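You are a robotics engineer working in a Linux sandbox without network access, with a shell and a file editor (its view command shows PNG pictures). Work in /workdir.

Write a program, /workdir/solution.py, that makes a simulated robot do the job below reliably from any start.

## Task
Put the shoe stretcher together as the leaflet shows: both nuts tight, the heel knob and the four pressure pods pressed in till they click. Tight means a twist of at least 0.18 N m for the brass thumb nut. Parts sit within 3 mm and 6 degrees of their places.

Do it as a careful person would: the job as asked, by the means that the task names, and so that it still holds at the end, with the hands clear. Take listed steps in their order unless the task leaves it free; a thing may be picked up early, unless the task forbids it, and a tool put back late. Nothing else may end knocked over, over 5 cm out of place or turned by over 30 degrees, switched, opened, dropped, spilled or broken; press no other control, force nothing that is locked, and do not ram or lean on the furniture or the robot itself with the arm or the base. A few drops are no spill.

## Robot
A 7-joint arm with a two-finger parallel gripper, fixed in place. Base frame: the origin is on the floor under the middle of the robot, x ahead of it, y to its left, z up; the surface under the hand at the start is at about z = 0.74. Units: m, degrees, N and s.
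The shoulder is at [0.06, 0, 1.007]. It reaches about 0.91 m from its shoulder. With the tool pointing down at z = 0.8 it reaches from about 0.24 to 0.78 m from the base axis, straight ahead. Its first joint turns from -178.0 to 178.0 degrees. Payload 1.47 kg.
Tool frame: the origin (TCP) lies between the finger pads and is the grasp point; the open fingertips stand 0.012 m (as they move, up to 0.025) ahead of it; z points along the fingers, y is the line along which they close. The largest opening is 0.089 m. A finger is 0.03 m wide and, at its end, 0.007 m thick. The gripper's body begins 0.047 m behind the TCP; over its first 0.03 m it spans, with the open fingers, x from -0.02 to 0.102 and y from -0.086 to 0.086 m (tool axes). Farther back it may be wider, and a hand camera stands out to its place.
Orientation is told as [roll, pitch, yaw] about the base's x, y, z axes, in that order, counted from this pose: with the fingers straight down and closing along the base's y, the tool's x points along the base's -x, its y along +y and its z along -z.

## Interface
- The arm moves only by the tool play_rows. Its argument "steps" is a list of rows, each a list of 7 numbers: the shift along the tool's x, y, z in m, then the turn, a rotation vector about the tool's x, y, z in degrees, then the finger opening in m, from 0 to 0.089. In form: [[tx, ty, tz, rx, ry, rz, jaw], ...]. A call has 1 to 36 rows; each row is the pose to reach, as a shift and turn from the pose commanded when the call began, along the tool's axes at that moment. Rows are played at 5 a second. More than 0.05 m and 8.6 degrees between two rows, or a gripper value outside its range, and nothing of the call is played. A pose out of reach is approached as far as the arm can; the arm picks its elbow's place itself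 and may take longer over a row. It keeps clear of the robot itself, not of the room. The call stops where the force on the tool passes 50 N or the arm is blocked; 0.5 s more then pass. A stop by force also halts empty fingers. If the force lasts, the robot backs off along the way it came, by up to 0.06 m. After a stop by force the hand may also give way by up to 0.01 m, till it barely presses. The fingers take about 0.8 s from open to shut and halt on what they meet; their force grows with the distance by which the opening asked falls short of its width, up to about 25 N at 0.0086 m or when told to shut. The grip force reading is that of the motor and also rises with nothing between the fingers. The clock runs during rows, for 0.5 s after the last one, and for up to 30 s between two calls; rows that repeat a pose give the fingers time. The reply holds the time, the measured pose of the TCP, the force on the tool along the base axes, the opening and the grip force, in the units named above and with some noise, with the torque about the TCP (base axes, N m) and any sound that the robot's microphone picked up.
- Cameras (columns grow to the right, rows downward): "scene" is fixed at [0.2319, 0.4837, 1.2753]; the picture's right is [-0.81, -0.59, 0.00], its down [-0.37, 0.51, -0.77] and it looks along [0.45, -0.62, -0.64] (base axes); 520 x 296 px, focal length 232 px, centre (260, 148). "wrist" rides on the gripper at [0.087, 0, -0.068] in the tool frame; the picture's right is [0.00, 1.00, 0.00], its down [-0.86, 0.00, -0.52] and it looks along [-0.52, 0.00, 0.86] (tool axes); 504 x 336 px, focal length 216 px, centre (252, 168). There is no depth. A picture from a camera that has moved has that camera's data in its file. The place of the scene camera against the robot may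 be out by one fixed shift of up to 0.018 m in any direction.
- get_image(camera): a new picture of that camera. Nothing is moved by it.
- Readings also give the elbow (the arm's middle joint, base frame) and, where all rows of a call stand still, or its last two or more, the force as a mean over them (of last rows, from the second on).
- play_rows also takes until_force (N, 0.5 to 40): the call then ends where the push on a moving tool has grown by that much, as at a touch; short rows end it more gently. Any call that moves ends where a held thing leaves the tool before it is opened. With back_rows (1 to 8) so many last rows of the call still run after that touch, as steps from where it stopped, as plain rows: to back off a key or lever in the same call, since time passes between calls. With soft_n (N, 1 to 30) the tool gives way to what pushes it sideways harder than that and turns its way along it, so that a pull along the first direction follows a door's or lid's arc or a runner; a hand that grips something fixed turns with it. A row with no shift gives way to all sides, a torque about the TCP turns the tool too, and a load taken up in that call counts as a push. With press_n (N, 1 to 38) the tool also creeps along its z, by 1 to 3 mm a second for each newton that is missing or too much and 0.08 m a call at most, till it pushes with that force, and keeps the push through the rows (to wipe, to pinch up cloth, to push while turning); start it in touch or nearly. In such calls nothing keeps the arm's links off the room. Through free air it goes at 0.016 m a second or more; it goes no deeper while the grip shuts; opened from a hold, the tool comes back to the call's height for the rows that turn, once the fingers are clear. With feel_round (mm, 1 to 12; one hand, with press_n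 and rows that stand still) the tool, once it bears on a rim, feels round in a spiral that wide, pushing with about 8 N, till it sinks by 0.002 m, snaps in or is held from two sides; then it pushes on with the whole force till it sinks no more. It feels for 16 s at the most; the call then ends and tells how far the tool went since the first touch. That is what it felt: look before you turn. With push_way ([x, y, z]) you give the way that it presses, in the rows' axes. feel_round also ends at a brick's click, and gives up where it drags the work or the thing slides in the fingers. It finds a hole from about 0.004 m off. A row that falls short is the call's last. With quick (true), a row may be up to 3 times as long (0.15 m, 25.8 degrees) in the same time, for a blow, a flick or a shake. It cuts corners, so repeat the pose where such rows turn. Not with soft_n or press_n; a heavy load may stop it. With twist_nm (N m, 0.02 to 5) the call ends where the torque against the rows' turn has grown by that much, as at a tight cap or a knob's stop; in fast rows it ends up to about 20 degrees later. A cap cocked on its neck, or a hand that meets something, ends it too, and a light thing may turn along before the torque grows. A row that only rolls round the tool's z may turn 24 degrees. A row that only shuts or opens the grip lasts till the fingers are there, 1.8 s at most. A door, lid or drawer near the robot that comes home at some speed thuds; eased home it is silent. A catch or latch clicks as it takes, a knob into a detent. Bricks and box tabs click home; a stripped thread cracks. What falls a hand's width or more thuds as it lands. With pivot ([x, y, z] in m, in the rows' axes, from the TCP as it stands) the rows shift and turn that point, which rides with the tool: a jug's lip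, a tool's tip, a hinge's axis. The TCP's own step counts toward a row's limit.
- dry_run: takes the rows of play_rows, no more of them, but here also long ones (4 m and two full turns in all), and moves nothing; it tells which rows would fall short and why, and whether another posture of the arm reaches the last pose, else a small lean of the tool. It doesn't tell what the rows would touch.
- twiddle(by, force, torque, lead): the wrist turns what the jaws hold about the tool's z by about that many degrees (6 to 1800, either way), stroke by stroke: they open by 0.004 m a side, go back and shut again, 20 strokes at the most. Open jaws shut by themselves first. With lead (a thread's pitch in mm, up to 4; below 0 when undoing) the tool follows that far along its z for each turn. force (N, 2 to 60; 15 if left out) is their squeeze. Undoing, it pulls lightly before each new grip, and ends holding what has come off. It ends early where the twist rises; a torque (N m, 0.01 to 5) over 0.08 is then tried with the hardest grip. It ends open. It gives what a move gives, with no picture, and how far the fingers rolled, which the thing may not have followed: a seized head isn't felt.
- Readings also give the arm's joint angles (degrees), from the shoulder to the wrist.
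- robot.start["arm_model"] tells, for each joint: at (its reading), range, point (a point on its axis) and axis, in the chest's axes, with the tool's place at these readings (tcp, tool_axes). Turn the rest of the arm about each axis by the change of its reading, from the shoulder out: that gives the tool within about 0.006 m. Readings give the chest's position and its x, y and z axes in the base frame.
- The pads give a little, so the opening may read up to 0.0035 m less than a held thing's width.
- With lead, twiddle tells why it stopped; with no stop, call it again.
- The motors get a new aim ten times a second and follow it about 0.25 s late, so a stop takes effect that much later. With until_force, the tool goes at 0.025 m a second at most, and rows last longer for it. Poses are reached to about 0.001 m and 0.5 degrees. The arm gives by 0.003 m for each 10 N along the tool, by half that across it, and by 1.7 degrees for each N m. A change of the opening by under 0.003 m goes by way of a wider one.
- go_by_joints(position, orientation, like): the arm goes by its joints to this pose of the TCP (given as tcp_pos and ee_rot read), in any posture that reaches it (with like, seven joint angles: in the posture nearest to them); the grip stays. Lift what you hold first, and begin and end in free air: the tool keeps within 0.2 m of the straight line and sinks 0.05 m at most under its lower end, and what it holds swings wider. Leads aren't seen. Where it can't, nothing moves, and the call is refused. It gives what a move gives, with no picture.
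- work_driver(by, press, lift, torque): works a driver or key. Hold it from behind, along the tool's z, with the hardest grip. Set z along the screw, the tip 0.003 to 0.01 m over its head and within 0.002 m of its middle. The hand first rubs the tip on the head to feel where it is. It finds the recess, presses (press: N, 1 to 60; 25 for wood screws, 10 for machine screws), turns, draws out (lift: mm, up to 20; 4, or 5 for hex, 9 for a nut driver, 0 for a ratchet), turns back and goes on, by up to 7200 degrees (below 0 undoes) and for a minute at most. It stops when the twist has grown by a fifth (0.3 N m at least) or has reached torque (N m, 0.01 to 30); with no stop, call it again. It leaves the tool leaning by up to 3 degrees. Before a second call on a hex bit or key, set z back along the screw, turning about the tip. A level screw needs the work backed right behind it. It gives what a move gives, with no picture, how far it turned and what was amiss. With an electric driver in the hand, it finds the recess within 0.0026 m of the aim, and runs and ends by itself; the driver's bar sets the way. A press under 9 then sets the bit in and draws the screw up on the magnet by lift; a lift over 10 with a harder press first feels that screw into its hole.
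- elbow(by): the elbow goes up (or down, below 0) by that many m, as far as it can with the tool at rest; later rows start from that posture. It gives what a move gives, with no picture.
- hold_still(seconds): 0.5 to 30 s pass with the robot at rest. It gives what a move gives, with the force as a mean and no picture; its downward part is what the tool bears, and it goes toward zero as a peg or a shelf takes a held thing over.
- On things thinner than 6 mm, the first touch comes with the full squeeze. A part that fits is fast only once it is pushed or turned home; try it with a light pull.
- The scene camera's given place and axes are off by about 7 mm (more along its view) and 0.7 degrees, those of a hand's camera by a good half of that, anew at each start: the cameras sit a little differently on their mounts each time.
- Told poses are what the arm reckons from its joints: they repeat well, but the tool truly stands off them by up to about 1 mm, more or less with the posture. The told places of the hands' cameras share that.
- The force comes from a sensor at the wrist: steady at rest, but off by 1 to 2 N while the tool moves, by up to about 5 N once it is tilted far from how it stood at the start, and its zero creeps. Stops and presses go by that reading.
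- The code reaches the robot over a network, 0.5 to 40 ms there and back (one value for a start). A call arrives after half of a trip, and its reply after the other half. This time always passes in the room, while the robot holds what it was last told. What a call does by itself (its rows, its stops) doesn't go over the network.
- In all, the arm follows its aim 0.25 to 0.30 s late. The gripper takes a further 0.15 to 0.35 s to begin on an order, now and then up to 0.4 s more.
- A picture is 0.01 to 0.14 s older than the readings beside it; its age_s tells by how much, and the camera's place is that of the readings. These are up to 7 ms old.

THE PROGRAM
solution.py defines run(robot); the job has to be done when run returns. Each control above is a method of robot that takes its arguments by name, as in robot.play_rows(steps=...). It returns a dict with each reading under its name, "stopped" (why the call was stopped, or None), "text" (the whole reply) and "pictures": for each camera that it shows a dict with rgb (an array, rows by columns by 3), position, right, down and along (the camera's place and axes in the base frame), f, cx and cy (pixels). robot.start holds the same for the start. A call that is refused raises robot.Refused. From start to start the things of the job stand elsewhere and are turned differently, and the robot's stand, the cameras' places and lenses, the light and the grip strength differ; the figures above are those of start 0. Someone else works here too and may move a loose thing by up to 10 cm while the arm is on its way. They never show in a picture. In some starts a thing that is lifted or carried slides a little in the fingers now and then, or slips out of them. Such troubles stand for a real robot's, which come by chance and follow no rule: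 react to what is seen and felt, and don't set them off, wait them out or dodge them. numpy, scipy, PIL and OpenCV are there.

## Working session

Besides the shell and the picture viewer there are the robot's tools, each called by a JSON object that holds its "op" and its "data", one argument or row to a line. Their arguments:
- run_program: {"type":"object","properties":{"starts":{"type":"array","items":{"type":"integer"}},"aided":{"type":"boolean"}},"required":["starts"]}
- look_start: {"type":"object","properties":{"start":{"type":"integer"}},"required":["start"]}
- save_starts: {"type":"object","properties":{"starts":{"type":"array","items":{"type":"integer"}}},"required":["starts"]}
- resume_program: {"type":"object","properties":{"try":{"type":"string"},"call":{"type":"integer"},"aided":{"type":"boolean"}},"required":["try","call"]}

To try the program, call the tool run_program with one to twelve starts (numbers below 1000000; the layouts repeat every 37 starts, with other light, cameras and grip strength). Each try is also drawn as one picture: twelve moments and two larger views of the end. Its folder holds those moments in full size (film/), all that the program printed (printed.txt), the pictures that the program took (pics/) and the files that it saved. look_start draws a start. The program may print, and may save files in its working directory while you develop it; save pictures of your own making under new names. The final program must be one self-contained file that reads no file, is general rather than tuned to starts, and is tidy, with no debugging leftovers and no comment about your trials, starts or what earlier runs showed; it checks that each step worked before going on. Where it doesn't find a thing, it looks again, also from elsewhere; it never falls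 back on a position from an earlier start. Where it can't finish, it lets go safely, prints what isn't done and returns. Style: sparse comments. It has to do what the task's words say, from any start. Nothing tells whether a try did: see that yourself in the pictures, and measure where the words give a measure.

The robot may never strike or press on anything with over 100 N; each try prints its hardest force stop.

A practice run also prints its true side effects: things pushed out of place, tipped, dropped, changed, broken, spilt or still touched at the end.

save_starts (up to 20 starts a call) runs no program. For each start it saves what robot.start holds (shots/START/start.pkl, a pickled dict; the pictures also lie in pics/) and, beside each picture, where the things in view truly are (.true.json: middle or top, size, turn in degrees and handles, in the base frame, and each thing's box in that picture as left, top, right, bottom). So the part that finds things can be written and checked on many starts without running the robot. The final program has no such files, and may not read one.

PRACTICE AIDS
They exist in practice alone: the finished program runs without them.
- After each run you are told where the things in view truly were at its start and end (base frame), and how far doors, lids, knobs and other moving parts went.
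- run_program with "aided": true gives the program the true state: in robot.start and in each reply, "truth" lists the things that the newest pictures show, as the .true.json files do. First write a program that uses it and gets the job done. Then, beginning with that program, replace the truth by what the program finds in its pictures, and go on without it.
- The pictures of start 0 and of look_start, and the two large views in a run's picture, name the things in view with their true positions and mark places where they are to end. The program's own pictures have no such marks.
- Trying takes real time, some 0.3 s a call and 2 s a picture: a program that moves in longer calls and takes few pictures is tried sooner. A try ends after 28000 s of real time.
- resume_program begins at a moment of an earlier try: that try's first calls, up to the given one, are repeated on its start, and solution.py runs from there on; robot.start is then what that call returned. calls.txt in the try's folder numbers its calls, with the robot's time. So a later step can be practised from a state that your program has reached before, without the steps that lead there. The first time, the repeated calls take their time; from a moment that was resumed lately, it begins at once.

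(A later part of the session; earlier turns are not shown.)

```bash
cd /workdir/dev; cat src/d_find.py src/e_world.py
```

```text
def calibrate(camera, T, views):
    """Finds how the camera sits on the hand, and the bed's pose, from views of the bed."""
    told = camera.mount.copy()
    for span in (12, 9, 6, 4, 3, 2, 2):
        trials = [T @ nudge(f * 0.01) @ inv(T) for f in FLAT]
        off = inv(told) @ camera.mount
        slopes, errors, weights = [np.eye(9)[3:]], [-np.r_[off[:3, 3], turn_of(off)]], [np.repeat([0.1, 5], 3)]
        for view in views:
            points, normals, found, weight, _ = edges(BED, T, view, span)
            pixels = view.project(points)
            moved = [view.project(apply(t, points)) for t in trials]
            moved += [view.project(points, view.eye @ nudge(f * 0.01)) for f in FREE]
            slopes.append(((np.array(moved) - pixels) * normals).sum(2).T / 0.01)
            errors.append(((found - pixels) * normals).sum(1))
            weights.append(weight)
        step = robust_step(slopes, errors, weights, span / 4)
        T, camera.mount = T @ nudge(step[:3] @ FLAT), camera.mount @ nudge(step[3:])
    return T


class Thing:
    def __init__(self, shape, T, quality=0.0):
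        self.shape, self.T, self.quality = shape, T, quality
        self.mounted = False

    @property
    def middle(self):
        return apply(self.T, self.shape.middle)

    @property
    def bottom(self):
        return apply(self.T, self.shape.points)[:, 2].min()


def judge(shape, T, views, others=()):
    """The thing at T, with the share of its outline that the pictures bear out."""
    hits = np.concatenate([edges(shape, T, view, 2, others)[4] for view in views])
    return Thing(shape, T, hits.sum() / (len(hits) + 2))


def fitted(guesses, views, freedom, others=(), axes=np.eye(4), merit=lambda thing: thing.quality):
    """The best of several guessed poses, after refining them."""
    def fit(shape, T, spans):
        return judge(shape, refine(shape, T, views, freedom, spans, others, axes), views, others)

    rough = sorted((fit(shape, T, (5, 3, 2)) for shape, T in guesses), key=merit)
    return max((fit(thing.shape, thing.T, (3, 2, 2)) for thing in rough[-4:]), key=merit, default=Thing(None, None))


def grid(centre, half, cell, z):
    steps = np.arange(-half, half + 1) * cell
    x, y = np.meshgrid(steps + centre[0], steps + centre[1])
    return np.dstack([x, y, np.full_like(x, z)])


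def matches(shape, rests, views, evidence, spot, reach):
    """Slides the thing's silhouette over the pictures, at every heading; the best poses, with scores."""
    points = np.vstack(shape.pieces[:shape.coloured])
    anchor = (points.min(0) + points.max(0)) / 2
    radius = norm(points - anchor, axis=1).max()
    cell, step = np.clip(radius / 16, 1, 4), np.clip(550 // shape.radius, 3, 20)
    half = int(radius * 1.25 / cell) + 3
    results = []
    for rest in rests:
        x, y, z = apply(rest, anchor)
        plane = grid(spot, half + int(reach / cell), cell, z)
        maps = [sample(image, view.project(plane)) for view, image in zip(views, evidence)]
        turns = shape.axis is None or abs(rest[2, :3] @ shape.axis) < 0.99
        scored = []
        for yaw in np.arange(0, 360 if turns else 1, step):
            T, total = shift(*spot, 0) @ rz(yaw) @ shift(-x, -y, 0) @ rest, 0
            pieces = [apply(T, piece) for piece in shape.pieces[:shape.coloured]]
            for view, image in zip(views, maps):
                mask = np.zeros((2 * half + 1,) * 2, np.float32)
                for piece in pieces:
                    paint(mask, (view.ground(view.project(piece), z)[:, :2] - spot) / cell + half)
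                total += cv2.matchTemplate(image, 1.5 * mask - 0.5 * cv2.dilate(mask, disc(2)), cv2.TM_CCORR)
            _, score, _, at = cv2.minMaxLoc(total)
            scored.append((score * cell ** 2, shift(*(np.array(at) - len(total) // 2) * cell, 0) @ T))
        values = np.array([score for score, _ in scored])
        peaks = (values >= np.roll(values, 1)) & (values >= np.roll(values, -1)) | (shape is SPINDLE)
        results += [(score, shape, T) for (score, T), peak in zip(scored, peaks) if peak]
    return results


def tumbles(shape):
    """Evenly spread ways of lying, for a thing that leans on something."""
    rolls = [0] if shape.axis is not None else None
    return [shape.laid(ry(tilt) @ rz(roll)) for tilt in range(15, 180, 25)
            for roll in rolls or np.linspace(0, 360, int(3 + 10 * np.sin(np.radians(tilt))), endpoint=False)]


def hole_pairs(view, tops):
    """Poses of the link that two dark spots on a grey ground would suit."""
    value = view.hsv[..., 2]
    size = int(np.clip(6 * view.f / view.eye[2, 3], 3, 12))
    around = cv2.morphologyEx(value, cv2.MORPH_CLOSE, disc(size))
    _, _, stats, spots = cv2.connectedComponentsWithStats(np.uint8((value < 0.68 * around) & (around > 0.4)))
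    pale = cv2.blur(view.hsv[..., 1], (3 * size,) * 2)
    spots = spots[(stats[:, 2:4].max(1) <= 2.2 * np.minimum(stats[:, 2:4].min(1), size)) & (stats[:, 4] >= size ** 2 / 6)
                  & (sample(pale, spots) < 0.2) & (sample(view.free, spots) > 0.5)]
    poses = []
    for top in tops:
        places = view.ground(spots, top)
        spacing = norm(places[:, None] - places, axis=2)
        for a, b in np.argwhere(np.triu(np.abs(spacing - 52) < 4.5)):
            along = np.linspace(spots[a], spots[b], 11)[2:-2]
            if sample(view.hsv[..., 1], along).max() < 0.2 and (sample(value / around, along) > 0.8).all():
                poses.append(shift(*(places[a] + places[b]) / 2 - UP * 7) @ rz(bearing(places[a] - places[b])))
    return poses


# ---------------------------------------------------------------- what lies where

CELL, HALF = 2.0, 500
PLAN = grid(SHOULDER, HALF, CELL, 0).astype(np.float32)
SURE = 0.5


def cell_of(points):
    cells = np.clip(np.round((np.asarray(points)[..., :2] - SHOULDER[:2]) / CELL).astype(int) + HALF, 0, 2 * HALF)
    return cells[..., 1], cells[..., 0]


def window(low, high):
    (top, left), (bottom, right) = cell_of(low), cell_of(high)
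    return slice(top, bottom + 1), slice(left, right + 1)


def heights(things):
    """A map of how high the things stand."""
    result = np.zeros(PLAN.shape[:2], np.float32)
    for thing in things:
        for piece, planes in zip(thing.shape.pieces, thing.shape.planes):
            corners, planes = apply(thing.T, piece), planes @ inv(thing.T)
            area = window(corners.min(0) - CELL, corners.max(0) + CELL)
            slope = planes[:, 2] + 1e-7
            z = -(PLAN[area][..., :2] @ planes[:, :2].T + planes[:, 3] - 0.5 * norm(planes[:, :2], axis=1)) / slope
            top, bottom = z[..., slope > 0].min(2), z[..., slope < 0].max(2)
            result[area] = np.maximum(result[area], top * (top >= bottom))
    return result


class Mosaic:
    """Averages one image for each view over the points of a level plane."""

    def __init__(self, views, plane):
        self.pixels = [np.float32(view.project(plane, np.float32(view.eye))) for view in views]
        self.seen = [sample(view.free, pixels) * (norm(plane - view.eye[:3, 3], axis=2) < 2.2 * view.eye[2, 3])
                     for view, pixels in zip(views, self.pixels)]

    def __call__(self, images):
        total = sum(sample(image, pixels) * seen for image, pixels, seen in zip(images, self.pixels, self.seen))
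        return np.float32(total / np.maximum(sum(self.seen), 1))


class World:
    def __init__(self):
        self.things, self.puzzles = [], []
        self.table = np.ones(PLAN.shape[:2], bool)
        self.bare = np.zeros(PLAN.shape[:2], bool)

    def all(self, *shapes):
        return [thing for thing in self.things if thing.shape in shapes]

    def loose(self, shape):
        return [thing for thing in self.all(shape) if not thing.mounted]

    def relief(self, without=()):
        return heights([thing for thing in self.things if thing not in without])

    @staticmethod
    def move(things, change):
        for thing in things:
            thing.T = change @ thing.T

    def leads(self, shape, last):
        """Places where such a part may be, the likeliest first."""
        groups = [[t.middle for t in self.loose(shape)], [spot for colour, spot in self.puzzles if colour == shape.colour],
                  [t.middle for t in self.all(*PARTS) if t.shape.colour == shape.colour and not t.mounted],
                  [t.middle for t in self.all(LINK_REST) if shape is LINK]]
        return [spot for group in groups for spot in sorted(group, key=lambda spot: norm(spot - last))
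                if norm(spot - SHOULDER) < 900]

    def free_spots(self, thing):
        """Places on the table with room for the thing, the handiest first."""
        free = cv2.morphologyEx(np.uint8(self.bare), cv2.MORPH_CLOSE, disc(12)) & (self.relief([thing]) == 0)
        for _, spot in self.puzzles:
            free[window(spot - 12, spot + 12)] = 0
        room = cv2.distanceTransform(free, cv2.DIST_L2, 5)[::15, ::15] * CELL - thing.shape.radius
        places = PLAN[::15, ::15]
        cost = (norm(places - thing.middle, axis=2) + np.abs(norm(places - SHOULDER, axis=2) - 480)
                - 4 * np.minimum(room, 70))
        return places[room > 25][np.argsort(cost[room > 25])][:25]

    def find_table(self, views):
        """Cuts the floor off the plan by straight lines, and finds the leaflet."""
        mosaic, coarse = Mosaic(views, PLAN), PLAN[::3, ::3]
        grey, floor, paper = (mosaic(view.colour(name) for view in views) for name in ('table', 'floor', 'paper'))
        votes, points = (floor - grey)[::3, ::3].ravel(), coarse.reshape(-1, 3)
        for _ in range(3):
            points, votes, cuts = points[votes != 0], votes[votes != 0], []
            for angle in range(360):
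                gains = np.cumsum(np.bincount(((points @ rz(angle)[:3, 0] + 1600) / 4).astype(int), votes, 1))
                cuts.append((gains.max(), angle, gains.argmax() * 4 - 1596))
            gain, angle, edge = max(cuts)
            if gain < 300:
                break
            votes = votes * (points @ rz(angle)[:3, 0] > edge)
            self.table &= PLAN @ rz(angle)[:3, 0] > edge
        self.bare = self.table & (grey > 0.5)

        image, guesses = (paper * self.table - grey)[::3, ::3], []
        for yaw in range(0, 360, 3):
            mask = np.zeros((91, 91), np.float32)
            paint(mask, apply(rz(yaw), box((-40, 30), (-250, 250), [0]))[:, :2] / (3 * CELL) + 45, -0.6)
            paint(mask, apply(rz(yaw), box((0, 40), (-215, 215), [0]))[:, :2] / (3 * CELL) + 45, 1)
            facing = (coarse - SHOULDER) @ rz(yaw)[:3, 0] > np.maximum(350, 0.6 * norm(coarse - SHOULDER, axis=2))
            _, score, _, (x, y) = cv2.minMaxLoc(cv2.filter2D(image, -1, mask, borderType=cv2.BORDER_CONSTANT) * facing)
            guesses.append((score, shift(*coarse[y, x]) @ rz(yaw)))
        for score, T in sorted(guesses, key=lambda guess: -guess[0]):
            if score > 400 and all(norm(board.T[:3, 3] - T[:3, 3]) > 400 for board in self.all(LEAFLET)):
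                board = judge(LEAFLET, refine(LEAFLET, T, views, spans=(10, 8, 6, 4, 3)), views)
                self.things += [board] * int(board.quality > 0.45)
        for board in self.all(LEAFLET):
            behind = apply(board.T, [(0, 212, 0), (0, -212, 0), (600, 500, 0), (600, -500, 0)])
            self.table &= paint(np.zeros(self.table.shape, np.uint8), (behind - SHOULDER)[:, :2] / CELL + HALF) == 0

    def scan(self, views, centre=SHOULDER, radius=1000, afresh=None,
             colours=('red', 'steel', 'wood', 'brass', 'blue', 'orange')):
        """Brings the things within radius of centre up to date; one of colour afresh at the centre is sought anew."""
        def near(point):
            return norm((point - centre)[:2]) < radius

        def in_focus(colour, point):
            return colour == afresh and norm((point - centre)[:2]) < (150 if colour == 'red' else 45)

        for thing in [t for t in self.things if near(t.middle) and not t.mounted and t.shape in PARTS]:
            showing = [view for view in views if view.sees(thing.middle)]
            if showing:
                again = fitted([(thing.shape, thing.T)], showing, FLAT, self.before(thing.middle, thing))
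                if again.quality < 0.4 or in_focus(thing.shape.colour, thing.middle):
                    self.things.remove(thing)
                elif len(showing) > 1:
                    thing.T = again.T
        self.puzzles = [(colour, spot) for colour, spot in self.puzzles if not near(spot)]
        area = window(centre - radius - 80, centre + radius + 80)
        mosaic = Mosaic(views, PLAN[area] + np.float32(UP * 14))
        for colour in colours:
            if colour != 'steel':
                self.seek(colour, views, mosaic, area, near, in_focus)
            elif not any(near(link.middle) or link.mounted for link in self.all(LINK)):
                self.seek_link(views, near)

    def before(self, spot, but=None):
        """The parts that may hide a thing at this spot."""
        return [(t.shape, t.T) for t in self.all(*PARTS)
                if t is not but and norm((t.middle - spot)[:2]) < t.shape.radius + 35]

    def seek_link(self, views, near):
        ground, found = self.relief(), []
        for T in [T for view in views for T in hole_pairs(view, (7, 20, 58))]:
            spot = T[:3, 3]
            if near(spot) and self.table[cell_of(spot)] and ground[cell_of(spot)] < spot[2] + 20 \
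                    and spot[2] < ground[window(spot - 30, spot + 30)].max() + 15:
                found.append(self.settle([(LINK, T)], [view for view in views if view.sees(spot)], spot))
        best = max(found, key=lambda thing: thing.quality, default=None)
        if best and best.quality > SURE:
            self.things.append(best)

    def settle(self, guesses, views, spot, tumbled=()):
        """Fits the guesses as lying level, and as leaning if the pictures clearly say so."""
        def merit(thing):
            afloat = max(clearance(thing.T, part_skin(thing.shape), ground), -thing.bottom) * (close and not shiny)
            return thing.quality - 0.07 * np.clip(afloat - 1, 0, 3) + 0.03 * (thing.T[2, 2] > 0.99)

        if not views or not guesses:
            return Thing(None, None)
        others, ground = self.before(spot), cv2.dilate(self.relief(), disc(1))
        close, shiny = len(views) > 1 and views[0].eye[2, 3] < 300, guesses[0][0] is SPINDLE
        best = fitted(guesses, views, FLAT if shiny or len(views) < 2 else LEVEL, others, merit=merit)
        if close and best.shape in PARTS:
            leaning = fitted([(best.shape, best.T), *tumbled], views, FREE, others, merit=merit)
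            if merit(leaning) > merit(best) + (0.11 if shiny else 0.05):
                return leaning
        if best.bottom < 2.5 or best.shape not in PARTS:
            T = shift(0, 0, -best.bottom) @ best.T
            best = judge(best.shape, refine(best.shape, T, views, FLAT, (3, 2), others), views, others)
        return best

    def seek(self, colour, views, mosaic, area, near, in_focus):
        """Explains the patches of one colour, the largest first."""
        done = ~self.table[area]
        shapes = [shape for shape in SHAPES if shape.colour == colour]
        for _ in range(14):
            known = self.all(*shapes, LEAFLET, *[LINK, SPINDLE] * (colour == 'wood'))
            open_to = [view.free * (1 - view.cover(known)) for view in views]
            share = mosaic(view.colour(colour) * free for view, free in zip(views, open_to))
            patches = cv2.morphologyEx(np.uint8((share > 0.3) & ~done), cv2.MORPH_OPEN, disc(2))
            _, labels, stats, centres = cv2.connectedComponentsWithStats(cv2.dilate(patches, disc(2)))
            spots = PLAN[area][0, 0] + np.c_[centres * CELL, np.full(len(centres), 14)]
            order = [k for k in np.argsort(-stats[:, 4]) if k and near(spots[k])]
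            if not order:
                return
            spot, size = spots[order[0]], stats[order[0], 2:4].max() * CELL
            showing = sorted((k for k, view in enumerate(views) if view.sees(spot)),
                             key=lambda k: norm(views[k].eye[:3, 3] - spot))[:3]
            seen = [views[k] for k in showing]
            evidence = [(2 * views[k].colour(colour) - 1) * open_to[k] for k in showing]
            thing = self.identify(shapes, seen, evidence, spot, size, in_focus(colour, spot))
            if thing.shape is BED:
                return self.things.append(thing)
            if thing.quality > SURE and all(norm(thing.middle - other.middle) > 9 for other in self.all(*shapes)):
                self.things.append(thing)
            else:
                done |= labels == order[0]
                self.puzzles.append((colour, spot))

    def identify(self, shapes, views, evidence, spot, size, thorough):
        under = np.median(self.relief()[window(spot - 12, spot + 12)])

        def guesses(rests_of, count):
            found = []
            for shape in shapes:
                rests = [shift(0, 0, z) @ rest for z in {0, under * (under > 5 and shape in PARTS)}
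                         for rest in (rests_of(shape) if shape in PARTS else shape.rests)] + shape.perches
                if views and (shape.radius < size + 25 or shape is SPINDLE):
                    found += matches(shape, rests, views, evidence, spot[:2], size / 2 + 10 + under / 2)
            found = sorted((match for match in found if any(view.sees(apply(match[2], match[1].middle)) for view in views)),
                           key=lambda match: -match[0])
            kinds = [match[1] for match in found]
            return [(shape, T) for k, (score, shape, T) in enumerate(found)
                    if score > 0.5 * found[0][0] and (k < count or shape not in kinds[:k])]

        if not thorough:
            thing = self.settle(guesses(lambda shape: shape.rests[:1], 12), views, spot)
            if thing.quality > 0.62:
                return thing
        level = guesses(lambda shape: shape.rests, 18)
        thing = self.settle(level, views, spot)
        if thorough and thing.quality < 0.75 and SPINDLE not in shapes:
            thing = self.settle(level, views, spot, guesses(tumbles, 24))
        return thing
```

```bash
cd /workdir/dev; cat src/f_arm.py src/g_plan.py
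```

```text
# ---------------------------------------------------------------- the arm

DOWN = rx(180)
PALM = [box((-20, 102), (-55, 55), (-77, -47)), box((0, 108), (-50, 50), (-110, -77)),
        lathe((40, -77), (40, -150), (48, -160), (48, -290)), lathe((76, -155), (76, -180))]


def skin(piece, spacing):
    """Points spread over the faces of a convex piece."""
    points = []
    for a, b, c in piece[ConvexHull(piece).simplices]:
        n = int(2 * max(norm(b - a), norm(c - a)) / spacing) + 1
        u, v = np.array(np.tril_indices(n + 1))[..., None] / n
        points.append(a + (1 - u) * (b - a) + v * (c - a))
    points = np.vstack([piece, *points])
    return points[np.unique(np.round(points / spacing), axis=0, return_index=True)[1]]


@cache
def hand_skin(gap):
    return np.vstack([skin(piece, spacing) for piece, spacing in zip(fingers(gap) + PALM, [3] * 4 + [7] * 4 + [15] * 2)])


@cache
def part_skin(shape, spacing=4):
    return np.vstack([skin(piece, spacing) for piece in shape.pieces])


def clearance(T, points, relief):
    points = apply(T, points)
    return (points[:, 2] - relief[cell_of(points)]).min()


def blend(A, B, share):
    T = A @ pose(turn_of(inv(A) @ B) * share)
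    T[:3, 3] += (B[:3, 3] - A[:3, 3]) * share
    return T


class Kinematics:
    """The arm with its elbow up, kept well inside its joints' ranges."""
    LOW, HIGH = np.array([(-165, 165), (-100, 105), (-1, 1), (8, 178), (-140, 140), (14, 150), (-160, 160)]).T

    def __init__(self, start):
        model = start['arm_model']
        chest = shift(*np.array(start['chest position']) * 1000 - TABLE)
        chest[:3, :3] = np.transpose(start['chest axes'])
        self.zero, self.points = np.array(model['at']), apply(chest, np.array(model['point']) * 1000)
        self.axes = np.array(model['axis']) @ chest[:3, :3].T
        self.tool = tool_pose(start)
        self.shoulder = self.points[1]
        x, y, z = apply(inv(self.tool), self.points[5])
        self.wrist_back, self.wrist_aside = -z, np.hypot(x, y)

    def forward(self, joints):
        T, points, axes = np.eye(4), [], []
        for point, axis, angle in zip(self.points, self.axes, joints - self.zero):
            points.append(apply(T, point))
            axes.append(T[:3, :3] @ axis)
            turn = pose(axis * angle)
            turn[:3, 3] = point - turn[:3, :3] @ point
            T = T @ turn
        return T @ self.tool, np.array(points), np.array(axes)

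    def in_reach(self, poses):
        """A quick test of many poses, by the distance from shoulder to wrist."""
        z = poses[..., :3, 2]
        arm = poses[..., :3, 3] - self.wrist_back * z - self.shoulder
        along = (arm * z).sum(-1)
        return np.hypot(along, norm(arm - along[..., None] * z, axis=-1) - self.wrist_aside) < 640

    def drawn_in(self, T):
        """T moved toward the shoulder until it is in reach."""
        out = (T[:3, 3] - SHOULDER) * [1, 1, 0]
        moved = (shift(*-out / norm(out) * distance) @ T for distance in range(0, 300, 5))
        return next((P for P in moved if self.in_reach(P)), T)

    def solve(self, T):
        """The joint angles for a tool pose, or None."""
        if not self.in_reach(T):
            return None
        side = bearing(T[:3, 3] - self.wrist_back * T[:3, 2] - self.shoulder)
        heading = bearing((swing(T[:3, 2], -UP) @ T)[:3, 0])
        joints = np.array([side, 15, 0, 85, 0, 70, wrap(side - heading)])
        for _ in range(30):
            now, points, axes = self.forward(joints)
            error = np.r_[T[:3, 3] - now[:3, 3], turn_of(T @ inv(now)) * 4]
            if norm(error) < 0.3:
                joints = wrap(joints)
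                return joints if (joints > self.LOW).all() and (joints < self.HIGH).all() and points[5, 2] > 85 else None
            slopes = np.c_[np.radians(np.cross(axes, now[:3, 3] - points)), axes * 4]
            slopes[2] = 0
            step = np.linalg.solve(slopes @ slopes.T + 0.01 * np.eye(7), slopes @ error)
            joints = joints + step * min(1, 25 / np.abs(step).max())
        return None


class Arm:
    """The robot's controls, in this program's units. It also stands for the wrist camera."""

    def __init__(self, robot):
        self.robot, self.jaw, self.heard = robot, OPEN, ''
        self.kinematics = Kinematics(robot.start)
        self.note(robot.start)
        picture = robot.start['pictures']['wrist']
        eye = shift(*np.array(picture['position']) * 1000 - TABLE)
        eye[:3, :3] = Rotation.from_matrix(np.transpose([picture[k] for k in ('right', 'down', 'along')])).as_matrix()
        self.mount, self.grey = inv(self.T) @ eye, 120

    def note(self, reply):
        self.T, self.gap, self.stopped = tool_pose(reply), reply['finger_gap'] * 1000, reply['stopped'] or ''
        self.joints, self.force = np.array(reply['joint angles']), np.array(reply.get('mean force', reply['force']))
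        self.time, self.heard = reply['time'], self.heard + str(reply.get('heard', ''))

    def look(self):
        return View(self.robot.get_image(camera='wrist')['pictures']['wrist'], self.T, self.gap, self)

    def play(self, poses, **options):
        steps = [inv(self.T) @ T for T in poses]
        rows = [np.r_[step[:3, 3] / 1000, turn_of(step), self.jaw / 1000].round(6).tolist() for step in steps]
        self.note(self.robot.play_rows(steps=rows, **options))

    def follow(self, path, stride, **options):
        """Goes through the poses, by stride mm a row at most. False if something stopped the arm."""
        path = [self.T, *path]
        times = np.cumsum([0] + [max(norm(B[:3, 3] - A[:3, 3]) / stride, norm(turn_of(inv(A) @ B)) / 7.5, 1e-6)
                                 for A, B in zip(path, path[1:])])
        marks = np.interp(np.linspace(0, times[-1], int(times[-1]) + 2)[1:], times, range(len(path)))
        rows = [blend(path[int(m)], path[min(int(m) + 1, len(path) - 1)], m % 1) for m in marks] + path[-1:]
        for k in range(0, len(rows), 36):
            step = inv(self.T) @ rows[k]
            if norm(step[:3, 3]) > 49 or norm(turn_of(step)) > 8.5:
                return False
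            self.play(rows[k:k + 36], **options)
            if self.stopped:
                return False
        return True

    def settle(self, T):
        for _ in range(3):
            if apart(self.T, T) > 0.25 and not self.stopped:
                self.follow([T], 10)

    def grip(self, jaw):
        self.jaw = min(jaw, OPEN)
        self.play([self.T] * 3)

    def await_fingers(self):
        if abs(self.gap - self.jaw) > 1.5:
            self.grip(self.jaw)

    def twiddle(self, way=1):
        self.note(self.robot.twiddle(by=1800 * way, lead=1.0 * way, torque=0.25 if way > 0 else 0.4))

    def press(self, force, rows=5, **options):
        way = self.T[:3, :3].T @ -UP
        self.play([self.T] * rows, press_n=force, push_way=way.round(4).tolist(), **options)

    def swing_to(self, T):
        joints = self.kinematics.solve(T)
        angles = Rotation.from_matrix((T @ ry(180))[:3, :3]).as_euler('xyz', degrees=True)
        self.note(self.robot.go_by_joints(position=((T[:3, 3] + TABLE) / 1000).tolist(), orientation=angles.tolist(),
                                          like=(self.joints if joints is None else joints).tolist()))

    def raise_elbow(self, lean):
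        if abs(self.joints[2]) > lean:
            self.note(self.robot.elbow(by=0.2))


# ---------------------------------------------------------------- choosing grips

REGRIP = 4.0


@cache
def holds(shape):
    """Every way to hold a part: the tool's pose in the part's frame, the width held, and a cost."""
    poses, widths, costs = [], [], []
    for rank, (corners, axis, width) in enumerate(shape.grips):
        middle = corners.mean(0)
        patch = np.unique(np.vstack(corners[:, None] + corners) / 2, axis=0)
        sides = [*range(-12, 13, 2), *[-24, -18, 18, 24] * int(np.ptp(corners) > 18)]
        offsets = box(sides, [0], np.arange(-6, 14, 1.5) - tip(width))
        for sign, angle in product((1, -1), range(0, 360, 5)):
            turn = swing(Y, axis) @ ry(angle) @ rz(90 - 90 * sign)
            on_pad = (patch - middle) @ turn[:3, :3] - offsets[:, None]
            depth = np.minimum(15 - np.abs(on_pad[..., 0]), tip(width) - on_pad[..., 2]).max(1)
            nearest = ((shape.points - middle) @ turn[:3, 2]).min() - offsets[:, 2]
            good = (depth >= 3) & (nearest > -41)
            block = np.tile(turn, (good.sum(), 1, 1))
            block[:, :3, 3] = middle + offsets[good] @ turn[:3, :3].T
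            poses.append(block)
            widths.append(np.full(len(block), width))
            blind = 1.0 * (shape is SPINDLE and turn[0, 0] > 0)
            costs.append(16 / depth[good] + 0.06 * (np.abs(offsets[good, 0]) + offsets[good, 2] + tip(width))
                         + blind + 0.8 * (rank > 0))
    return np.vstack(poses), np.concatenate(widths), np.concatenate(costs)


def strain(shape, T, relief=None):
    """What each hold costs, by the hand's slant, with the part at T; infinite where the hand has no room."""
    poses, widths, _ = holds(shape)
    up = T[2] @ poses
    pitch, roll = np.degrees(np.arctan2(up[:, 0], -up[:, 2])), np.degrees(np.arcsin(np.clip(up[:, 1], -1, 1)))
    cost = 0.025 * np.abs(pitch) + 0.05 * np.maximum(pitch - 55, 0) + 0.06 * np.abs(roll)
    cost[(pitch < -38) | (pitch > 68) | (np.abs(roll) > 40)] = np.inf
    for width in set(widths):
        index = np.flatnonzero((widths == width) & np.isfinite(cost))
        pieces = fingers(width + 4)
        tips = np.vstack([box((-15.5, -8, 0, 8, 15.5), np.unique(p[:, 1]), [tip(width)]) for p in pieces[:2]])
        body = np.vstack(pieces[4:] + PALM)
        room = np.minimum((up[index, :3] @ tips.T).min(1) - 1.2, (up[index, :3] @ body.T).min(1) - 5) + up[index, 3]
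        cost[index[room < 0]] = np.inf
        if relief is not None:
            index = index[room >= 0]
            tools = T @ poses[index]
            points = tips @ tools[:, :3, :3].transpose(0, 2, 1) + tools[:, None, :3, 3]
            cost[index[(points[..., 2] - relief[cell_of(points)]).min(1) < 1]] = np.inf
    return cost


def alike(shape, T):
    """The poses that are the same as T for a part with this symmetry."""
    poses = [T @ twin for twin in shape.twins]
    if shape.axis is None:
        return poses
    if abs(T[2, :3] @ shape.axis) > 0.97:
        return [P @ pose(shape.axis * spin) for P in poses for spin in range(0, 360, 15)]
    side = np.cross(Y, shape.axis)
    return [P @ pose(shape.axis * (bearing([P[2, :3] @ side, P[2, 1]]) + spin)) for P in poses for spin in (0, -12, 12, 180, 168, 192)]


def pinches(shape, T):
    """Rough grips from above on any portion of a part, as tool pose and width, the surest first."""
    points, balance = apply(T, part_skin(shape, 1.5 + shape.radius / 80)), apply(T, shape.grips[0][0].mean(0))
    lengthwise, options = bearing(np.linalg.eigh(np.cov(points[:, :2].T))[1][:, 1]), []
    for yaw, pitch in product(range(0, 360, 15), (0, 30)):
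        frame = shift(*balance) @ rz(lengthwise + yaw) @ ry(-pitch) @ DOWN
        local = apply(inv(frame), points)
        for x in np.linspace(local[:, 0].min() - 8, local[:, 0].max() + 8, 20):
            band = local[np.abs(local[:, 0] - x) < 17]
            for depth in (*range(4, 12), 12, 14, 17, 20, 24):
                z = band[:, 2].min() + depth
                held, near = band[(np.abs(band[:, 0] - x) < 14) & (band[:, 2] < z - 1)], band[band[:, 2] < z + 2]
                if len(held) < 8:
                    continue
                low, high = held[:, 1].min(), held[:, 1].max()
                width, flare = high - low, np.ptp(near[:, 1]) - high + low
                a, b = held[held[:, 1] < low + 0.7].mean(0), held[held[:, 1] > high - 0.7].mean(0)
                if 4 < width < 70 and flare < 2:
                    cost = flare + (between(b - a, Y) / 15) ** 2 + norm(a + b) / shape.radius + 12 / depth + pitch / 40
                    cost += abs(a[0] + b[0] - 2 * x) / 30 + abs(low + high) / 50
                    options.append((cost, frame @ shift(x, (low + high) / 2, z - tip(width)), width))
    return [option[1:] for option in sorted(options, key=lambda option: option[0])]


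def tried_before(tools, shunned):
    """How many of the grips that failed each tool pose resembles."""
    return sum((norm(tools[..., :3, 3] - tool[:3, 3], axis=-1) < 8) & (abs(tools[..., :3, 1] @ tool[:3, 1]) > 0.9)
               for tool in shunned)


class Planner:
    """Finds a grip that takes a part to its seat, or else to a spot where it can be gripped better."""

    def __init__(self, world, kinematics, thing, seat):
        self.world, self.kinematics, self.thing, self.shape = world, kinematics, thing, thing.shape
        self.relief = cv2.dilate(world.relief([thing]), disc(1))
        self.poses, self.widths, self.costs = holds(self.shape)
        self.seats = [(T, self.usable(T) * 4) for T in alike(self.shape, seat)]
        self.rests = [strain(self.shape, rest) for rest in self.shape.rests]
        direct = np.min([cost for _, cost in self.seats], axis=0)
        direct[direct > 2.6] = np.inf
        onward = np.full(len(self.rests), np.inf)
        for _ in range(4):
            self.ends = np.array([direct] + [rest + REGRIP + more for rest, more in zip(self.rests, onward)])
            totals = [rest + self.costs + self.ends.min(0) for rest in self.rests]
            onward, self.next_holds = np.min(totals, axis=1), np.argmin(totals, axis=1)

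    def usable(self, T):
        cost = strain(self.shape, T, self.relief)
        index = np.flatnonzero(np.isfinite(cost))
        cost[index[~self.kinematics.in_reach(shift(0, 0, LIFT) @ T @ self.poses[index])]] = np.inf
        return cost

    def room(self, tool, width):
        """How wide the fingers can open round something of this width; 0 if the hand cannot be there."""
        gaps = (int(width) + more for more in (4, 8, 13))
        fits = list(takewhile(lambda gap: clearance(tool, hand_skin(gap), self.relief) > 0.5, gaps))
        if fits and all(self.kinematics.solve(shift(0, 0, z) @ tool) is not None for z in (0, LIFT)):
            return max(fits)
        return 0

    def opening(self, T, hold):
        return self.room(T @ self.poses[hold], self.widths[hold])

    def end_for(self, end, hold, T):
        """Where the part, taken from T, can be let go, and how wide the fingers may open there."""
        def turning(P):
            heading = wrap(bearing((P @ self.poses[hold])[:3, 0]) - bearing(P[:3, 3] - SHOULDER))
            return norm(turn_of(inv(T) @ P)) + abs(heading)

        if end == 0:
            groups = [[seat for seat, cost in self.seats if cost[hold] < self.ends[0, hold] + 0.5]]
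        else:
            groups = [[shift(*spot) @ rz(yaw) @ self.shape.rests[end - 1] for yaw in range(0, 360, 30)]
                      for spot in self.world.free_spots(self.thing)]
        makeshift = None
        for places in groups:
            found = [(place, self.opening(place, hold)) for place in sorted(places, key=turning)]
            for place, gap in sorted(found, key=lambda option: -option[1]):
                if gap and (end == 0 or apart(T, place) > 25 and self.opening(place, self.next_holds[end - 1])):
                    return place, gap
                if gap and between(T[2, :3], place[2, :3]) > 20:
                    makeshift = makeshift or (place, gap)
        return makeshift

    def plan(self, shunned, aside):
        starts, options = alike(self.shape, self.thing.T), []
        for k, T in enumerate(starts):
            tools = T @ self.poses
            heading = np.degrees(np.arctan2(tools[:, 1, 0], tools[:, 0, 0])) - bearing(T[:3, 3] - SHOULDER)
            failed = tried_before(tools, shunned)
            total = self.usable(T) + self.costs + self.ends + 0.003 * np.abs(wrap(heading))
            total += np.where(failed > 2, np.inf, 3 * failed)
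            if aside:
                total[0] = np.inf
            options += [(total[end, hold], k, end, hold) for end, hold in np.argwhere(total < total.min() + 12)]
        failures = [0] * len(self.ends)
        for _, k, end, hold in sorted(options)[:20000]:
            gap = failures[end] < 25 and self.opening(starts[k], hold)
            found = gap and self.end_for(end, hold, starts[k])
            if found:
                return Plan(starts[k], self.poses[hold], self.widths[hold], gap, *found, end == 0)
            failures[end] += bool(gap) * (1 if end == 0 else 5)
        return self.rough_plan(shunned)

    def rough_plan(self, shunned):
        """Any grip that gets the part out of a tight spot."""
        for tool, width in sorted(pinches(self.shape, self.thing.T), key=lambda pinch: tried_before(pinch[0], shunned)):
            if gap := self.room(tool, width):
                return Plan(self.thing.T, inv(self.thing.T) @ tool, width, gap, None, gap, False)
        raise Setback('there is no way to grip it')


Plan = namedtuple('Plan', 'start hold width gap end end_gap seats')
```

```bash
cd /workdir/dev; cat src/h_pilot.py src/i_job.py
```

```text
# ---------------------------------------------------------------- getting about and looking

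def backed(T, distance):
    """T drawn back upward, in the plane between the fingers."""
    way = UP - T[:3, 1] * T[2, 1]
    return shift(*way / norm(way) * distance) @ T


class Pilot:
    """Moves the hand round what stands on the table, and keeps the picture of the table up to date."""

    def __init__(self, robot):
        self.arm, self.world = Arm(robot), World()
        self.kinematics = self.arm.kinematics
        self.bed = self.held = self.hold = self.width = None

    def route(self, goal):
        """Up, across above everything on the way, and down to the goal."""
        arm, joints = self.arm, self.kinematics.solve(goal)
        if joints is None:
            raise Setback('a place is out of reach')
        body = hand_skin(int(max(arm.gap, arm.jaw)))
        if self.held:
            body = np.vstack([body, apply(inv(self.hold), part_skin(self.held.shape))])
        loose = [t.shape.points[:, 2].max() for t in self.world.all(*PARTS) if not t.mounted and t is not self.held]
        relief = np.maximum(cv2.dilate(self.world.relief([self.held]), disc(7)), max([25, *loose]))
        count = int(np.abs(joints - arm.joints).max() / 3) + 2
        path = [arm.T, *(self.kinematics.forward(q)[0] for q in np.linspace(arm.joints, joints, count)[1:-1]), goal]
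        safe = maximum_filter1d([T[2, 3] + 14 - clearance(T, body, relief) for T in path], 5)
        safe = np.maximum(safe, np.linspace(arm.T[2, 3], goal[2, 3], count))
        safe = np.minimum(np.maximum.accumulate(safe), np.maximum.accumulate(safe[::-1])[::-1])
        path = [self.kinematics.drawn_in(shift(0, 0, z - T[2, 3]) @ T) for T, z in zip(path, safe)]
        lifts = [shift(0, 0, min(z - T[2, 3], LIFT)) @ T for T, z in [(arm.T, safe[0]), (goal, safe[-1])]]
        return [self.kinematics.drawn_in(lifts[0]), *path, self.kinematics.drawn_in(lifts[1]), goal]

    def go(self, path, stride, **options):
        self.arm.follow(path, stride, **options)
        self.check_grip()

    def check_grip(self):
        if self.held and ('left the tool' in self.arm.stopped or self.arm.gap < self.width - 4):
            raise Setback('it slipped out of the fingers')

    def travel(self, goal):
        for lean in (45, 10, 10):
            self.arm.raise_elbow(lean)
            self.go(self.route(goal), 22 if self.held else 36)
            if apart(self.arm.T, goal) < 4:
                return
            if self.arm.stopped:
                break
        raise Setback('the arm did not get there')

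    def aimed(self, spot, heading, pitch, distance):
        """The tool pose that points the camera at the spot."""
        T = rz(heading) @ ry(-pitch) @ DOWN
        eye = T @ self.arm.mount
        return shift(*spot - eye[:3, 3] - distance * eye[:3, 2]) @ T

    def roomy(self, T, relief):
        return clearance(T, hand_skin(int(OPEN)), relief) > 15 and self.kinematics.solve(T) is not None

    def views_from(self, poses):
        views, self.arm.jaw = [], OPEN
        for T in poses:
            self.travel(T)
            self.arm.await_fingers()
            views.append(self.arm.look())
        return views

    def views_of(self, spot, distance=170, count=3):
        """Pictures of a spot from places well apart, with the hand turned as little as may be."""
        relief, side = np.maximum(cv2.dilate(self.world.relief(), disc(7)), 45), bearing(spot - SHOULDER)
        now = wrap(bearing((swing(self.arm.T[:3, 2], -UP) @ self.arm.T)[:3, 0]) - side)
        options = product([now, *range(-150, 151, 30)], (0, 15, 30, 45, 60, -15), (1, 1.25, 1.5))
        for turn, pitch, far in sorted(options, key=lambda o: abs(o[0] - now) / 5 + abs(o[1]) + 150 * o[2]):
            T = self.aimed(spot, side + turn, pitch, distance * far)
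            offsets = np.array([(0, -0.38, 0), (0, 0.38, 0), (-0.4, 0, 0)][:count]) * distance * far
            poses = [shift(*apply(rz(side + turn), offset)) @ T for offset in offsets]
            if all(self.roomy(P, relief) for P in poses):
                return self.views_from(poses)
        raise Setback('there is no place to look from')

    def sweep(self, side, offset=0):
        """Pictures of all the table within reach, round the given bearing."""
        stations = [(a, 595, 36) for a in range(-60, 61, 30)] + [(a, 315, 15) for a in (54, 18, -18, -54)]
        views = []
        for turn, radius, pitch in stations:
            with suppress(Setback):
                views += self.views_from([self.overlooking(np.clip(side + offset + turn, -118, 118), radius, pitch)])
        return views

    def overlooking(self, side, radius=595, pitch=36):
        return self.aimed(SHOULDER + apply(rz(side), X * radius), side, pitch, 410)

    def get_bearings(self):
        """Looks round for the green bed, and surveys the table from there."""
        coarse = PLAN[::3, ::3]
        for side in (0, 30, -30, 70, -70, 120, -120):
            self.arm.swing_to(self.overlooking(side, 500, 25))
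            view = self.arm.look()
            green = (Mosaic([view], coarse)([view.colour('green')]) > 0.5) & (norm(coarse - SHOULDER, axis=2) < 750)
            if green.sum() > 300 and self.survey(bearing(np.median(coarse[green], axis=0) - SHOULDER) + side / 6):
                return
        raise Unfinished('the stretcher bed is not to be found')

    def survey(self, side):
        """Finds the bed, learns from it how the camera sits, and then finds the parts."""
        far, self.world = self.sweep(side), World()
        self.world.find_table(far)
        self.world.scan(far, radius=750, colours=['green'])
        for bed in self.world.all(BED):
            relief = cv2.dilate(self.world.relief(), disc(20))
            poses = [self.aimed(apply(bed.T, (x, 0, 15)), side + turn, 0, distance)
                     for x, turn, distance in [(0, -135, 250), (60, -50, 205), (-70, 45, 205), (20, 135, 215)]]
            views = self.views_from(T for T in poses if self.roomy(T, relief)) + [v for v in far if v.sees(bed.middle)]
            told, results = self.arm.mount, []
            for turn in (0, 180):
                results.append((judge(BED, calibrate(self.arm, bed.T @ rz(turn), views), views), self.arm.mount))
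                self.arm.mount = told
            best, mount = max(results, key=lambda result: result[0].quality)
            if best.quality > SURE:
                self.bed, bed.T, bed.mounted, self.arm.mount = bed, best.T, True, mount
                self.world.scan(far)
                return True
        return False

    def track_bed(self, views, guess=None):
        """Follows the bed, which is loose, with all that is mounted on it. False if the views do not show it."""
        riders = [t for t in self.world.things if t.mounted]
        others = [(t.shape, t.T) for t in riders if t is not self.bed]
        if self.held:
            others.append((self.held.shape, self.arm.T @ inv(self.hold)))
        guess = self.bed.T if guess is None else guess
        found = max((judge(BED, refine(BED, guess, views, FLAT, spans, others), views, others)
                     for spans in [(4, 3, 2, 2), (20, 14, 9, 6, 4, 3, 2, 2)]), key=lambda thing: thing.quality)
        if found.quality > SURE:
            self.world.move(riders, found.T @ inv(self.bed.T))
        return found.quality > SURE

    def refind_bed(self):
        views, fresh = self.views_of(self.bed.middle, 330), World()
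        fresh.scan(views, self.bed.middle, 250, colours=['green'])
        for found in fresh.all(BED):
            self.track_bed(views, found.T @ rz(180 * (found.T[:3, 0] @ self.bed.T[:3, 0] < 0)))

    def over_bed(self, spot, margin=0):
        return (np.abs(apply(inv(self.bed.T), spot)[:2]) < BED.points[:, :2].max(0) + margin).all()

    def inspect(self, spot, distance=170, afresh=None):
        views = self.views_of(spot, distance)
        if self.over_bed(spot, 40) and not self.track_bed(views):
            self.refind_bed()
        self.world.scan(views, spot, 0.7 * distance, afresh)

    def find(self, shape, last):
        """A loose part of this shape, seen from close by; last is where one was last known to be."""
        for search in range(5):
            tried = []
            while leads := [spot for spot in self.world.leads(shape, last) if all(norm(spot - t) > 25 for t in tried)]:
                tried.append(leads[0])
                with suppress(Setback):
                    self.inspect(leads[0], shape.sight, shape.colour)
                    near = [t for t in self.world.loose(shape) if norm(t.middle - leads[0]) < 45]
                    if near:
                        return min(near, key=lambda thing: norm(thing.middle - leads[0]))
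                if search == 0 and not self.world.loose(shape):
                    break
            if search == 0:
                with suppress(Setback):
                    self.inspect(tried[0] if tried else last, 320)
            elif search < 4:
                self.world.scan(self.sweep(bearing(self.bed.middle - SHOULDER), (15, -15, 0)[search - 1]))
        raise Unfinished('it is not to be found')


# ---------------------------------------------------------------- the job

# seat: the part's pose on the bed; entry: how far above it the part first engages;
# slack: how far above it the fingers let go; crown: where on the part to press it down
Step = namedtuple('Step', 'shape seat entry slack crown')
STEPS = [Step(WEDGE, shift(75, 0, 15), 5.5, 0, (12, 0, 27)),
         Step(SPINDLE, shift(-61.7, 0, 33), 13, 2, (-18, 0, 3.7)),
         Step(HEEL, shift(-100, 0, 15), 22, 1, (0, 0, 45)),
         Step(LEFT_TOE, shift(24, 26, 15), 56.5, 12, (26, 0, 36)),
         Step(RIGHT_TOE, shift(24, -26, 15), 56.5, 12, (26, 0, 36)),
         Step(LINK, shift(24, 0, 51) @ rz(90), 20.5, 7, (0, 0, 7)),
         *(Step(NUT, shift(24, y, 58), 13.5, 6.5, None) for y in (26, -26)),
         Step(KNOB, shift(-100, 0, 52), PEG, 3.2, (0, 0, 22.8)),
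         *(Step(BLUE, shift(68, y, 43), PEG, 3.2, (0, 0, 21)) for y in (26, -26)),
         *(Step(ORANGE, shift(106, y, 43), PEG, 3.2, (0, 0, 21)) for y in (20, -20))]
PLUGS = (KNOB, BLUE, ORANGE)
SLIDE = np.eye(6)[[0, 2, 4]]
PATIENCE = 5400


class Dislodged(Exception):
    """The part of the step with this number has been knocked off its seat."""


class UpsideDown(Setback):
    """A nut's faces look alike, but the wrong way up it drops over its stud and spins freely."""


class Fitter(Pilot):
    def __init__(self, robot):
        super().__init__(robot)
        self.placed, self.doubted = [], set()

    def pick(self, thing, plan):
        arm, tool = self.arm, plan.start @ plan.hold
        arm.jaw = plan.gap
        self.travel(backed(tool, LIFT))
        arm.await_fingers()
        others = self.world.before(thing.middle, thing)
        again = fitted([(thing.shape, plan.start)], [arm.look()], FLAT, others)
        if again.quality < 0.35 or norm(again.middle - thing.middle) > 3.5 + thing.shape.radius / 100:
            raise Setback('it is no longer where it was')
        self.go([tool], 4, until_force=4)
        if arm.stopped:
            if apart(arm.T, tool) > 3:
                raise Setback('the fingers met something')
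            tool = shift(0, 0, arm.T[2, 3] + 1 - tool[2, 3]) @ tool
            self.go([tool], 4)
        arm.settle(tool)
        arm.grip(0)
        if arm.gap < 3 or plan.end is not None and abs(arm.gap - plan.width) > 4:
            arm.grip(plan.gap)
            raise Setback('the fingers did not close on it')
        gripped = fitted([(thing.shape, plan.start)], [arm.look()], FLAT[:2], others)
        self.held, self.width = thing, arm.gap
        self.hold = inv(gripped.T if gripped.quality > 0.4 else plan.start) @ arm.T
        self.go([shift(0, 0, 15) @ arm.T], 5, until_force=6)
        if arm.stopped:
            self.go([tool], 5)
            if thing.shape is NUT and between(tool[:3, 2], -UP) < 3:
                arm.twiddle(-1)
            self.release(plan.gap)
            raise Setback('it is stuck')

    def measure_hold(self, view):
        """Notes whether the part has slid in the fingers. False if it cannot be made out."""
        shape, tool = self.held.shape, self.arm.T
        T, pads = tool @ inv(self.hold), apply(tool, UP * (tip(self.width) - 6))
        crept = refine(shape, T, [view], SLIDE, (12, 8, 5, 3, 2, 2), axes=tool, stiffness=(0.25, 0.06, 0.05))
        guesses = [(shape, shift(0, 0, -sag) @ about(pads, pose(tool[:3, 1] * tilt)) @ T)
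                   for sag in (0, 4) for tilt in np.arange(-2, 3) * min(12, 400 / shape.radius)]
        best = judge(shape, T, [view])
        for slid, lead in (judge(shape, crept, [view]), 0.14), (fitted(guesses, [view], SLIDE, axes=tool), 0.28):
            if slid.quality > best.quality + lead and best.quality < 0.58:
                best = slid
        self.hold = inv(best.T) @ tool
        return best.quality > 0.25

    def release(self, gap):
        self.held.T = self.arm.T @ inv(self.hold)
        self.held = None
        self.arm.grip(gap)
        self.go([backed(self.arm.T, LIFT)], 12)

    def insert(self, step, plan):
        arm, seat = self.arm, inv(self.bed.T) @ shift(0, 0, -step.slack) @ plan.end

        def tool(height):
            return shift(0, 0, height) @ self.bed.T @ seat @ self.hold

        def short():
            return arm.T[2, 3] - tool(step.slack)[2, 3] > 1.8

        for _ in range(3):
            self.travel(tool(step.entry + 10))
            arm.heard = ''
            view = arm.look()
            if not self.measure_hold(view) or not self.track_bed([view]):
                raise Setback('it or the bed cannot be made out')
            self.go([tool(step.entry + 10), tool(step.entry + 3)], 4)
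            arm.settle(tool(step.entry + 3))
            self.go([tool(step.slack - 0.5)], 1.5, until_force=3)
            if short() and step.shape is not SPINDLE:
                self.go([tool(step.slack - 0.5)], 1.5, until_force=4)
                if short():
                    arm.press(8, feel_round=3)
                    self.check_grip()
                    upright = self.bed.T @ seat
                    upright[:3, 3] = (arm.T @ inv(self.hold))[:3, 3] + UP * 0.5
                    self.go([upright @ self.hold], 2)
            if not short():
                return self.release(plan.end_gap)
            self.go([shift(0, 0, tool(step.entry + 10)[2, 3] - arm.T[2, 3]) @ arm.T], 4)
        raise Setback('it does not go in')

    def lay_down(self, place, gap):
        """Sets the held part on the table."""
        self.travel(shift(0, 0, 20) @ place @ self.hold)
        self.measure_hold(self.arm.look())
        tool = place @ self.hold
        room = apply(tool, hand_skin(int(gap)))[:, 2].min()
        self.go([shift(0, 0, 12) @ tool, shift(0, 0, max(-0.5, 0.5 - room)) @ tool], 2, until_force=2.5)
        self.release(gap)

    def upright_at(self, point, gap):
        """A pose with the fingertips at the point, pointing down, with room for the hand."""
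        relief, now = self.world.relief(), bearing(self.arm.T[:3, 0])
        poses = [shift(*point + UP * tip(gap)) @ rz(now + turn) @ DOWN for turn in sorted(range(-180, 180, 15), key=abs)]
        solved = [(T, self.kinematics.solve(T)) for T in poses]
        usable = [T for T, joints in solved if joints is not None and abs(joints[6] - self.arm.joints[6]) < 185]
        if not usable:
            raise Setback('the bed is out of reach')
        return max(usable, key=lambda T: min(clearance(T, hand_skin(gap), cv2.dilate(relief, disc(1))), -3) // 3)

    def push_down(self, thing, step, force):
        """Presses on the part with the shut fingertips."""
        arm = self.arm
        crown = apply(self.bed.T @ step.seat, step.crown)
        proud = thing.middle[2] - apply(self.bed.T @ step.seat, step.shape.middle)[2]
        tool, arm.jaw = self.upright_at(crown + UP * max(proud, 0), 0), 0
        self.travel(shift(0, 0, 15) @ tool)
        arm.await_fingers()
        self.go([shift(0, 0, 3) @ tool], 4, until_force=4)
        self.go([shift(0, 0, -max(proud, 0) - 1) @ tool], 1.5, until_force=3)
        arm.press(force, rows=8)
        self.go([shift(0, 0, 25) @ arm.T], 10)

    def tighten(self, step, above):
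        """Runs the nut down its stud; True once it takes the twist."""
        arm, stud = self.arm, (self.bed.T @ step.seat)[:3, 3]
        tool, arm.jaw = self.upright_at(stud + UP * np.clip(above + 2.4, 2.5, 9), 26), 38
        self.travel(shift(0, 0, 20) @ tool)
        arm.await_fingers()
        self.go([tool], 3, until_force=4)
        arm.settle(tool)
        for _ in range(4 if above > 2 else 2):
            arm.twiddle()
            if arm.stopped:
                break
        outcome = arm.stopped
        arm.grip(38)
        self.go([shift(0, 0, 30) @ arm.T], 10)
        if above < 2 and not outcome:
            raise UpsideDown('its thread does not take')
        return 'torque asked' in outcome

    def misfit(self, thing, step):
        """Looks at a part that was put on; how far it is beside its seat, and how far above."""
        shape = step.shape
        views = self.views_of(apply(self.bed.T @ step.seat, shape.middle), shape.sight, 2)
        if not self.track_bed(views):
            self.refind_bed()
        seat = self.bed.T @ step.seat
        turns = (0, -3, 3) if shape.radius > 60 else (0,)
        guesses = [(shape, shift(0, 0, z) @ seat @ about(X * shape.points[:, 0].min(), rz(turn)))
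                   for z in {0, min(step.slack, 7)} for turn in turns]
        found = fitted(guesses, views, LEVEL, [(t.shape, t.T) for t in self.placed if t is not thing])
        for earlier in self.placed:
            others = [(t.shape, t.T) for t in [*self.placed, thing] if t is not earlier]
            hits = np.concatenate([edges(earlier.shape, earlier.T, view, 2, others)[4] for view in views])
            if len(hits) > 40 and hits.mean() < 0.4:
                self.doubted.add(earlier)
        if found.quality < 0.35:
            return np.inf, np.inf
        thing.T = found.T
        points = [shape.middle] if shape in (NUT, *PLUGS) else (shape.points + shape.middle) / 2
        off = apply(found.T, points) - apply(seat, points)
        return norm(off[:, :2], axis=1).max(), off[0, 2]

    def sits(self, number):
        """Whether the part of a finished step is still in its place."""
        thing, step = self.placed[number], STEPS[number]
        for _ in range(2):
            if max(self.misfit(thing, step)) < 3:
                thing.T = self.bed.T @ step.seat
                return True
        return False

    def audit(self):
        """Looks again at the parts in doubt, for as long as no nut holds them down."""
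        doubted, self.doubted = self.doubted, set()
        if all(thing.shape is not NUT for thing in self.placed):
            for number, thing in enumerate(self.placed):
                with suppress(Setback):
                    if thing in doubted and not self.sits(number):
                        raise Dislodged(number)

    def fasten(self, thing, step):
        beside, above = self.misfit(thing, step)
        for force in (12, 22, 32):
            if beside > 2.5 or above > step.entry - 1.5:
                break
            if step.shape is NUT:
                fast = self.tighten(step, above)
            elif step.shape in PLUGS:
                self.push_down(thing, step, force)
                fast = 'snap' in self.arm.heard or 'click' in self.arm.heard or force > 30
            elif above > 1.5:
                self.push_down(thing, step, force)
                fast = True
            else:
                return
            beside, above = self.misfit(thing, step)
            if fast and beside < 2.5 and above < 1.5:
                return
        self.doubted.update(self.placed)
        raise Setback('it does not sit right')

    def recover(self):
        """Frees the hand after a setback; gives the place where a part left it, if one did."""
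        arm, thing = self.arm, self.held
        if thing:
            thing.T = arm.T @ inv(self.hold)
            self.doubted.update(self.placed)
            arm.grip(0)
            self.width = arm.gap
            if arm.gap > 3:
                with suppress(Setback):
                    self.put_aside()
            if self.held:
                self.release(arm.gap + 10)
            self.world.things.remove(thing)
            return thing.middle * [1, 1, 0]
        self.go([self.kinematics.drawn_in(backed(arm.T, 25))], 10)
        return None

    def put_aside(self):
        thing, gap = self.held, int(self.arm.gap) + 10
        relief = cv2.dilate(self.world.relief([thing]), disc(3))
        for spot in self.world.free_spots(thing):
            turn = rz(bearing(spot - SHOULDER) - bearing(thing.middle - SHOULDER))
            place = shift(*spot) @ thing.shape.laid(turn @ thing.T)
            tool = shift(0, 0, 20) @ place @ self.hold
            if clearance(tool, hand_skin(gap), relief) > 10 and self.kinematics.solve(tool) is not None:
                return self.lay_down(place, gap)
        raise Setback('there is no room to set it down')

    def bring(self, step, aside=False):
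        """Mounts the step's part, or with aside takes it off the bed. It is set down and gripped anew as need be."""
        last, facing, shunned, lucky = apply(self.bed.T @ step.seat, step.shape.middle), UP, [], False
        reason = 'it could not be turned the right way up'
        for _ in range(20):
            if self.arm.time > PATIENCE:
                raise Unfinished('it takes too long')
            try:
                thing = self.find(step.shape, last)
                if step.shape is NUT and thing.T[:3, 2] @ (facing + UP / 3) < 0:
                    thing.T = thing.T @ about(NUT.middle, ry(180))
                last, seat = thing.middle, self.bed.T @ step.seat
                if aside and not self.over_bed(last):
                    return thing
                lucky = not (aside or lucky) and facing[2] > 0 and norm((last - apply(seat, step.shape.middle))[:2]) < 2
                if not lucky:
                    planner = Planner(self.world, self.kinematics, thing, shift(0, 0, step.slack) @ seat)
                    plan = planner.plan(shunned, aside)
                    shunned.append(plan.start @ plan.hold)
                    self.pick(thing, plan)
                    if not plan.seats:
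                        if plan.end is None:
                            self.put_aside()
                        else:
                            self.lay_down(plan.end, plan.end_gap)
                        shunned.pop()
                        last, facing = thing.middle, thing.T[:3, 2] * [1, 1, 0]
                        continue
                    self.insert(step, plan)
                    last = thing.middle
                self.fasten(thing, step)
                thing.T, thing.mounted = self.bed.T @ step.seat, True
                return thing
            except Setback as setback:
                reason, spot = setback, self.recover()
                if isinstance(setback, UpsideDown):
                    facing = -UP
                if spot is not None:
                    last, facing = spot, UP
                    with suppress(Setback):
                        self.inspect(spot, 260)
                if not aside:
                    self.audit()
        raise Unfinished(reason)

    def assemble(self):
        """Mounts the parts in their order, going back to one that a later step has knocked off."""
        for _ in range(5):
            try:
                for number in range(len(self.placed), len(STEPS)):
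                    self.placed.append(self.bring(STEPS[number]))
                    self.audit()
                return
            except Dislodged as trouble:
                first, = trouble.args
                for thing in self.placed[first:]:
                    thing.mounted = False
                del self.placed[first:]
                for step in STEPS[number:first:-1]:
                    self.bring(step, aside=True)
        raise Unfinished('it does not stay in its place')


def run(robot):
    fitter = Fitter(robot)
    try:
        fitter.get_bearings()
        fitter.assemble()
        for number, step in enumerate(STEPS[:3]):
            if not fitter.sits(number):
                print(f'The {step.shape.name} is not seen to sit in its place.')
    except (Unfinished, Setback, robot.Refused) as reason:
        left = ', '.join(step.shape.name for step in STEPS[len(fitter.placed):]) or 'the last check'
        print(f'Not done: {left}. It stopped because {reason}.')
    with suppress(Setback, robot.Refused):
        fitter.recover()
        fitter.go([fitter.kinematics.drawn_in(shift(0, 0, 80) @ fitter.arm.T)], 25)
```

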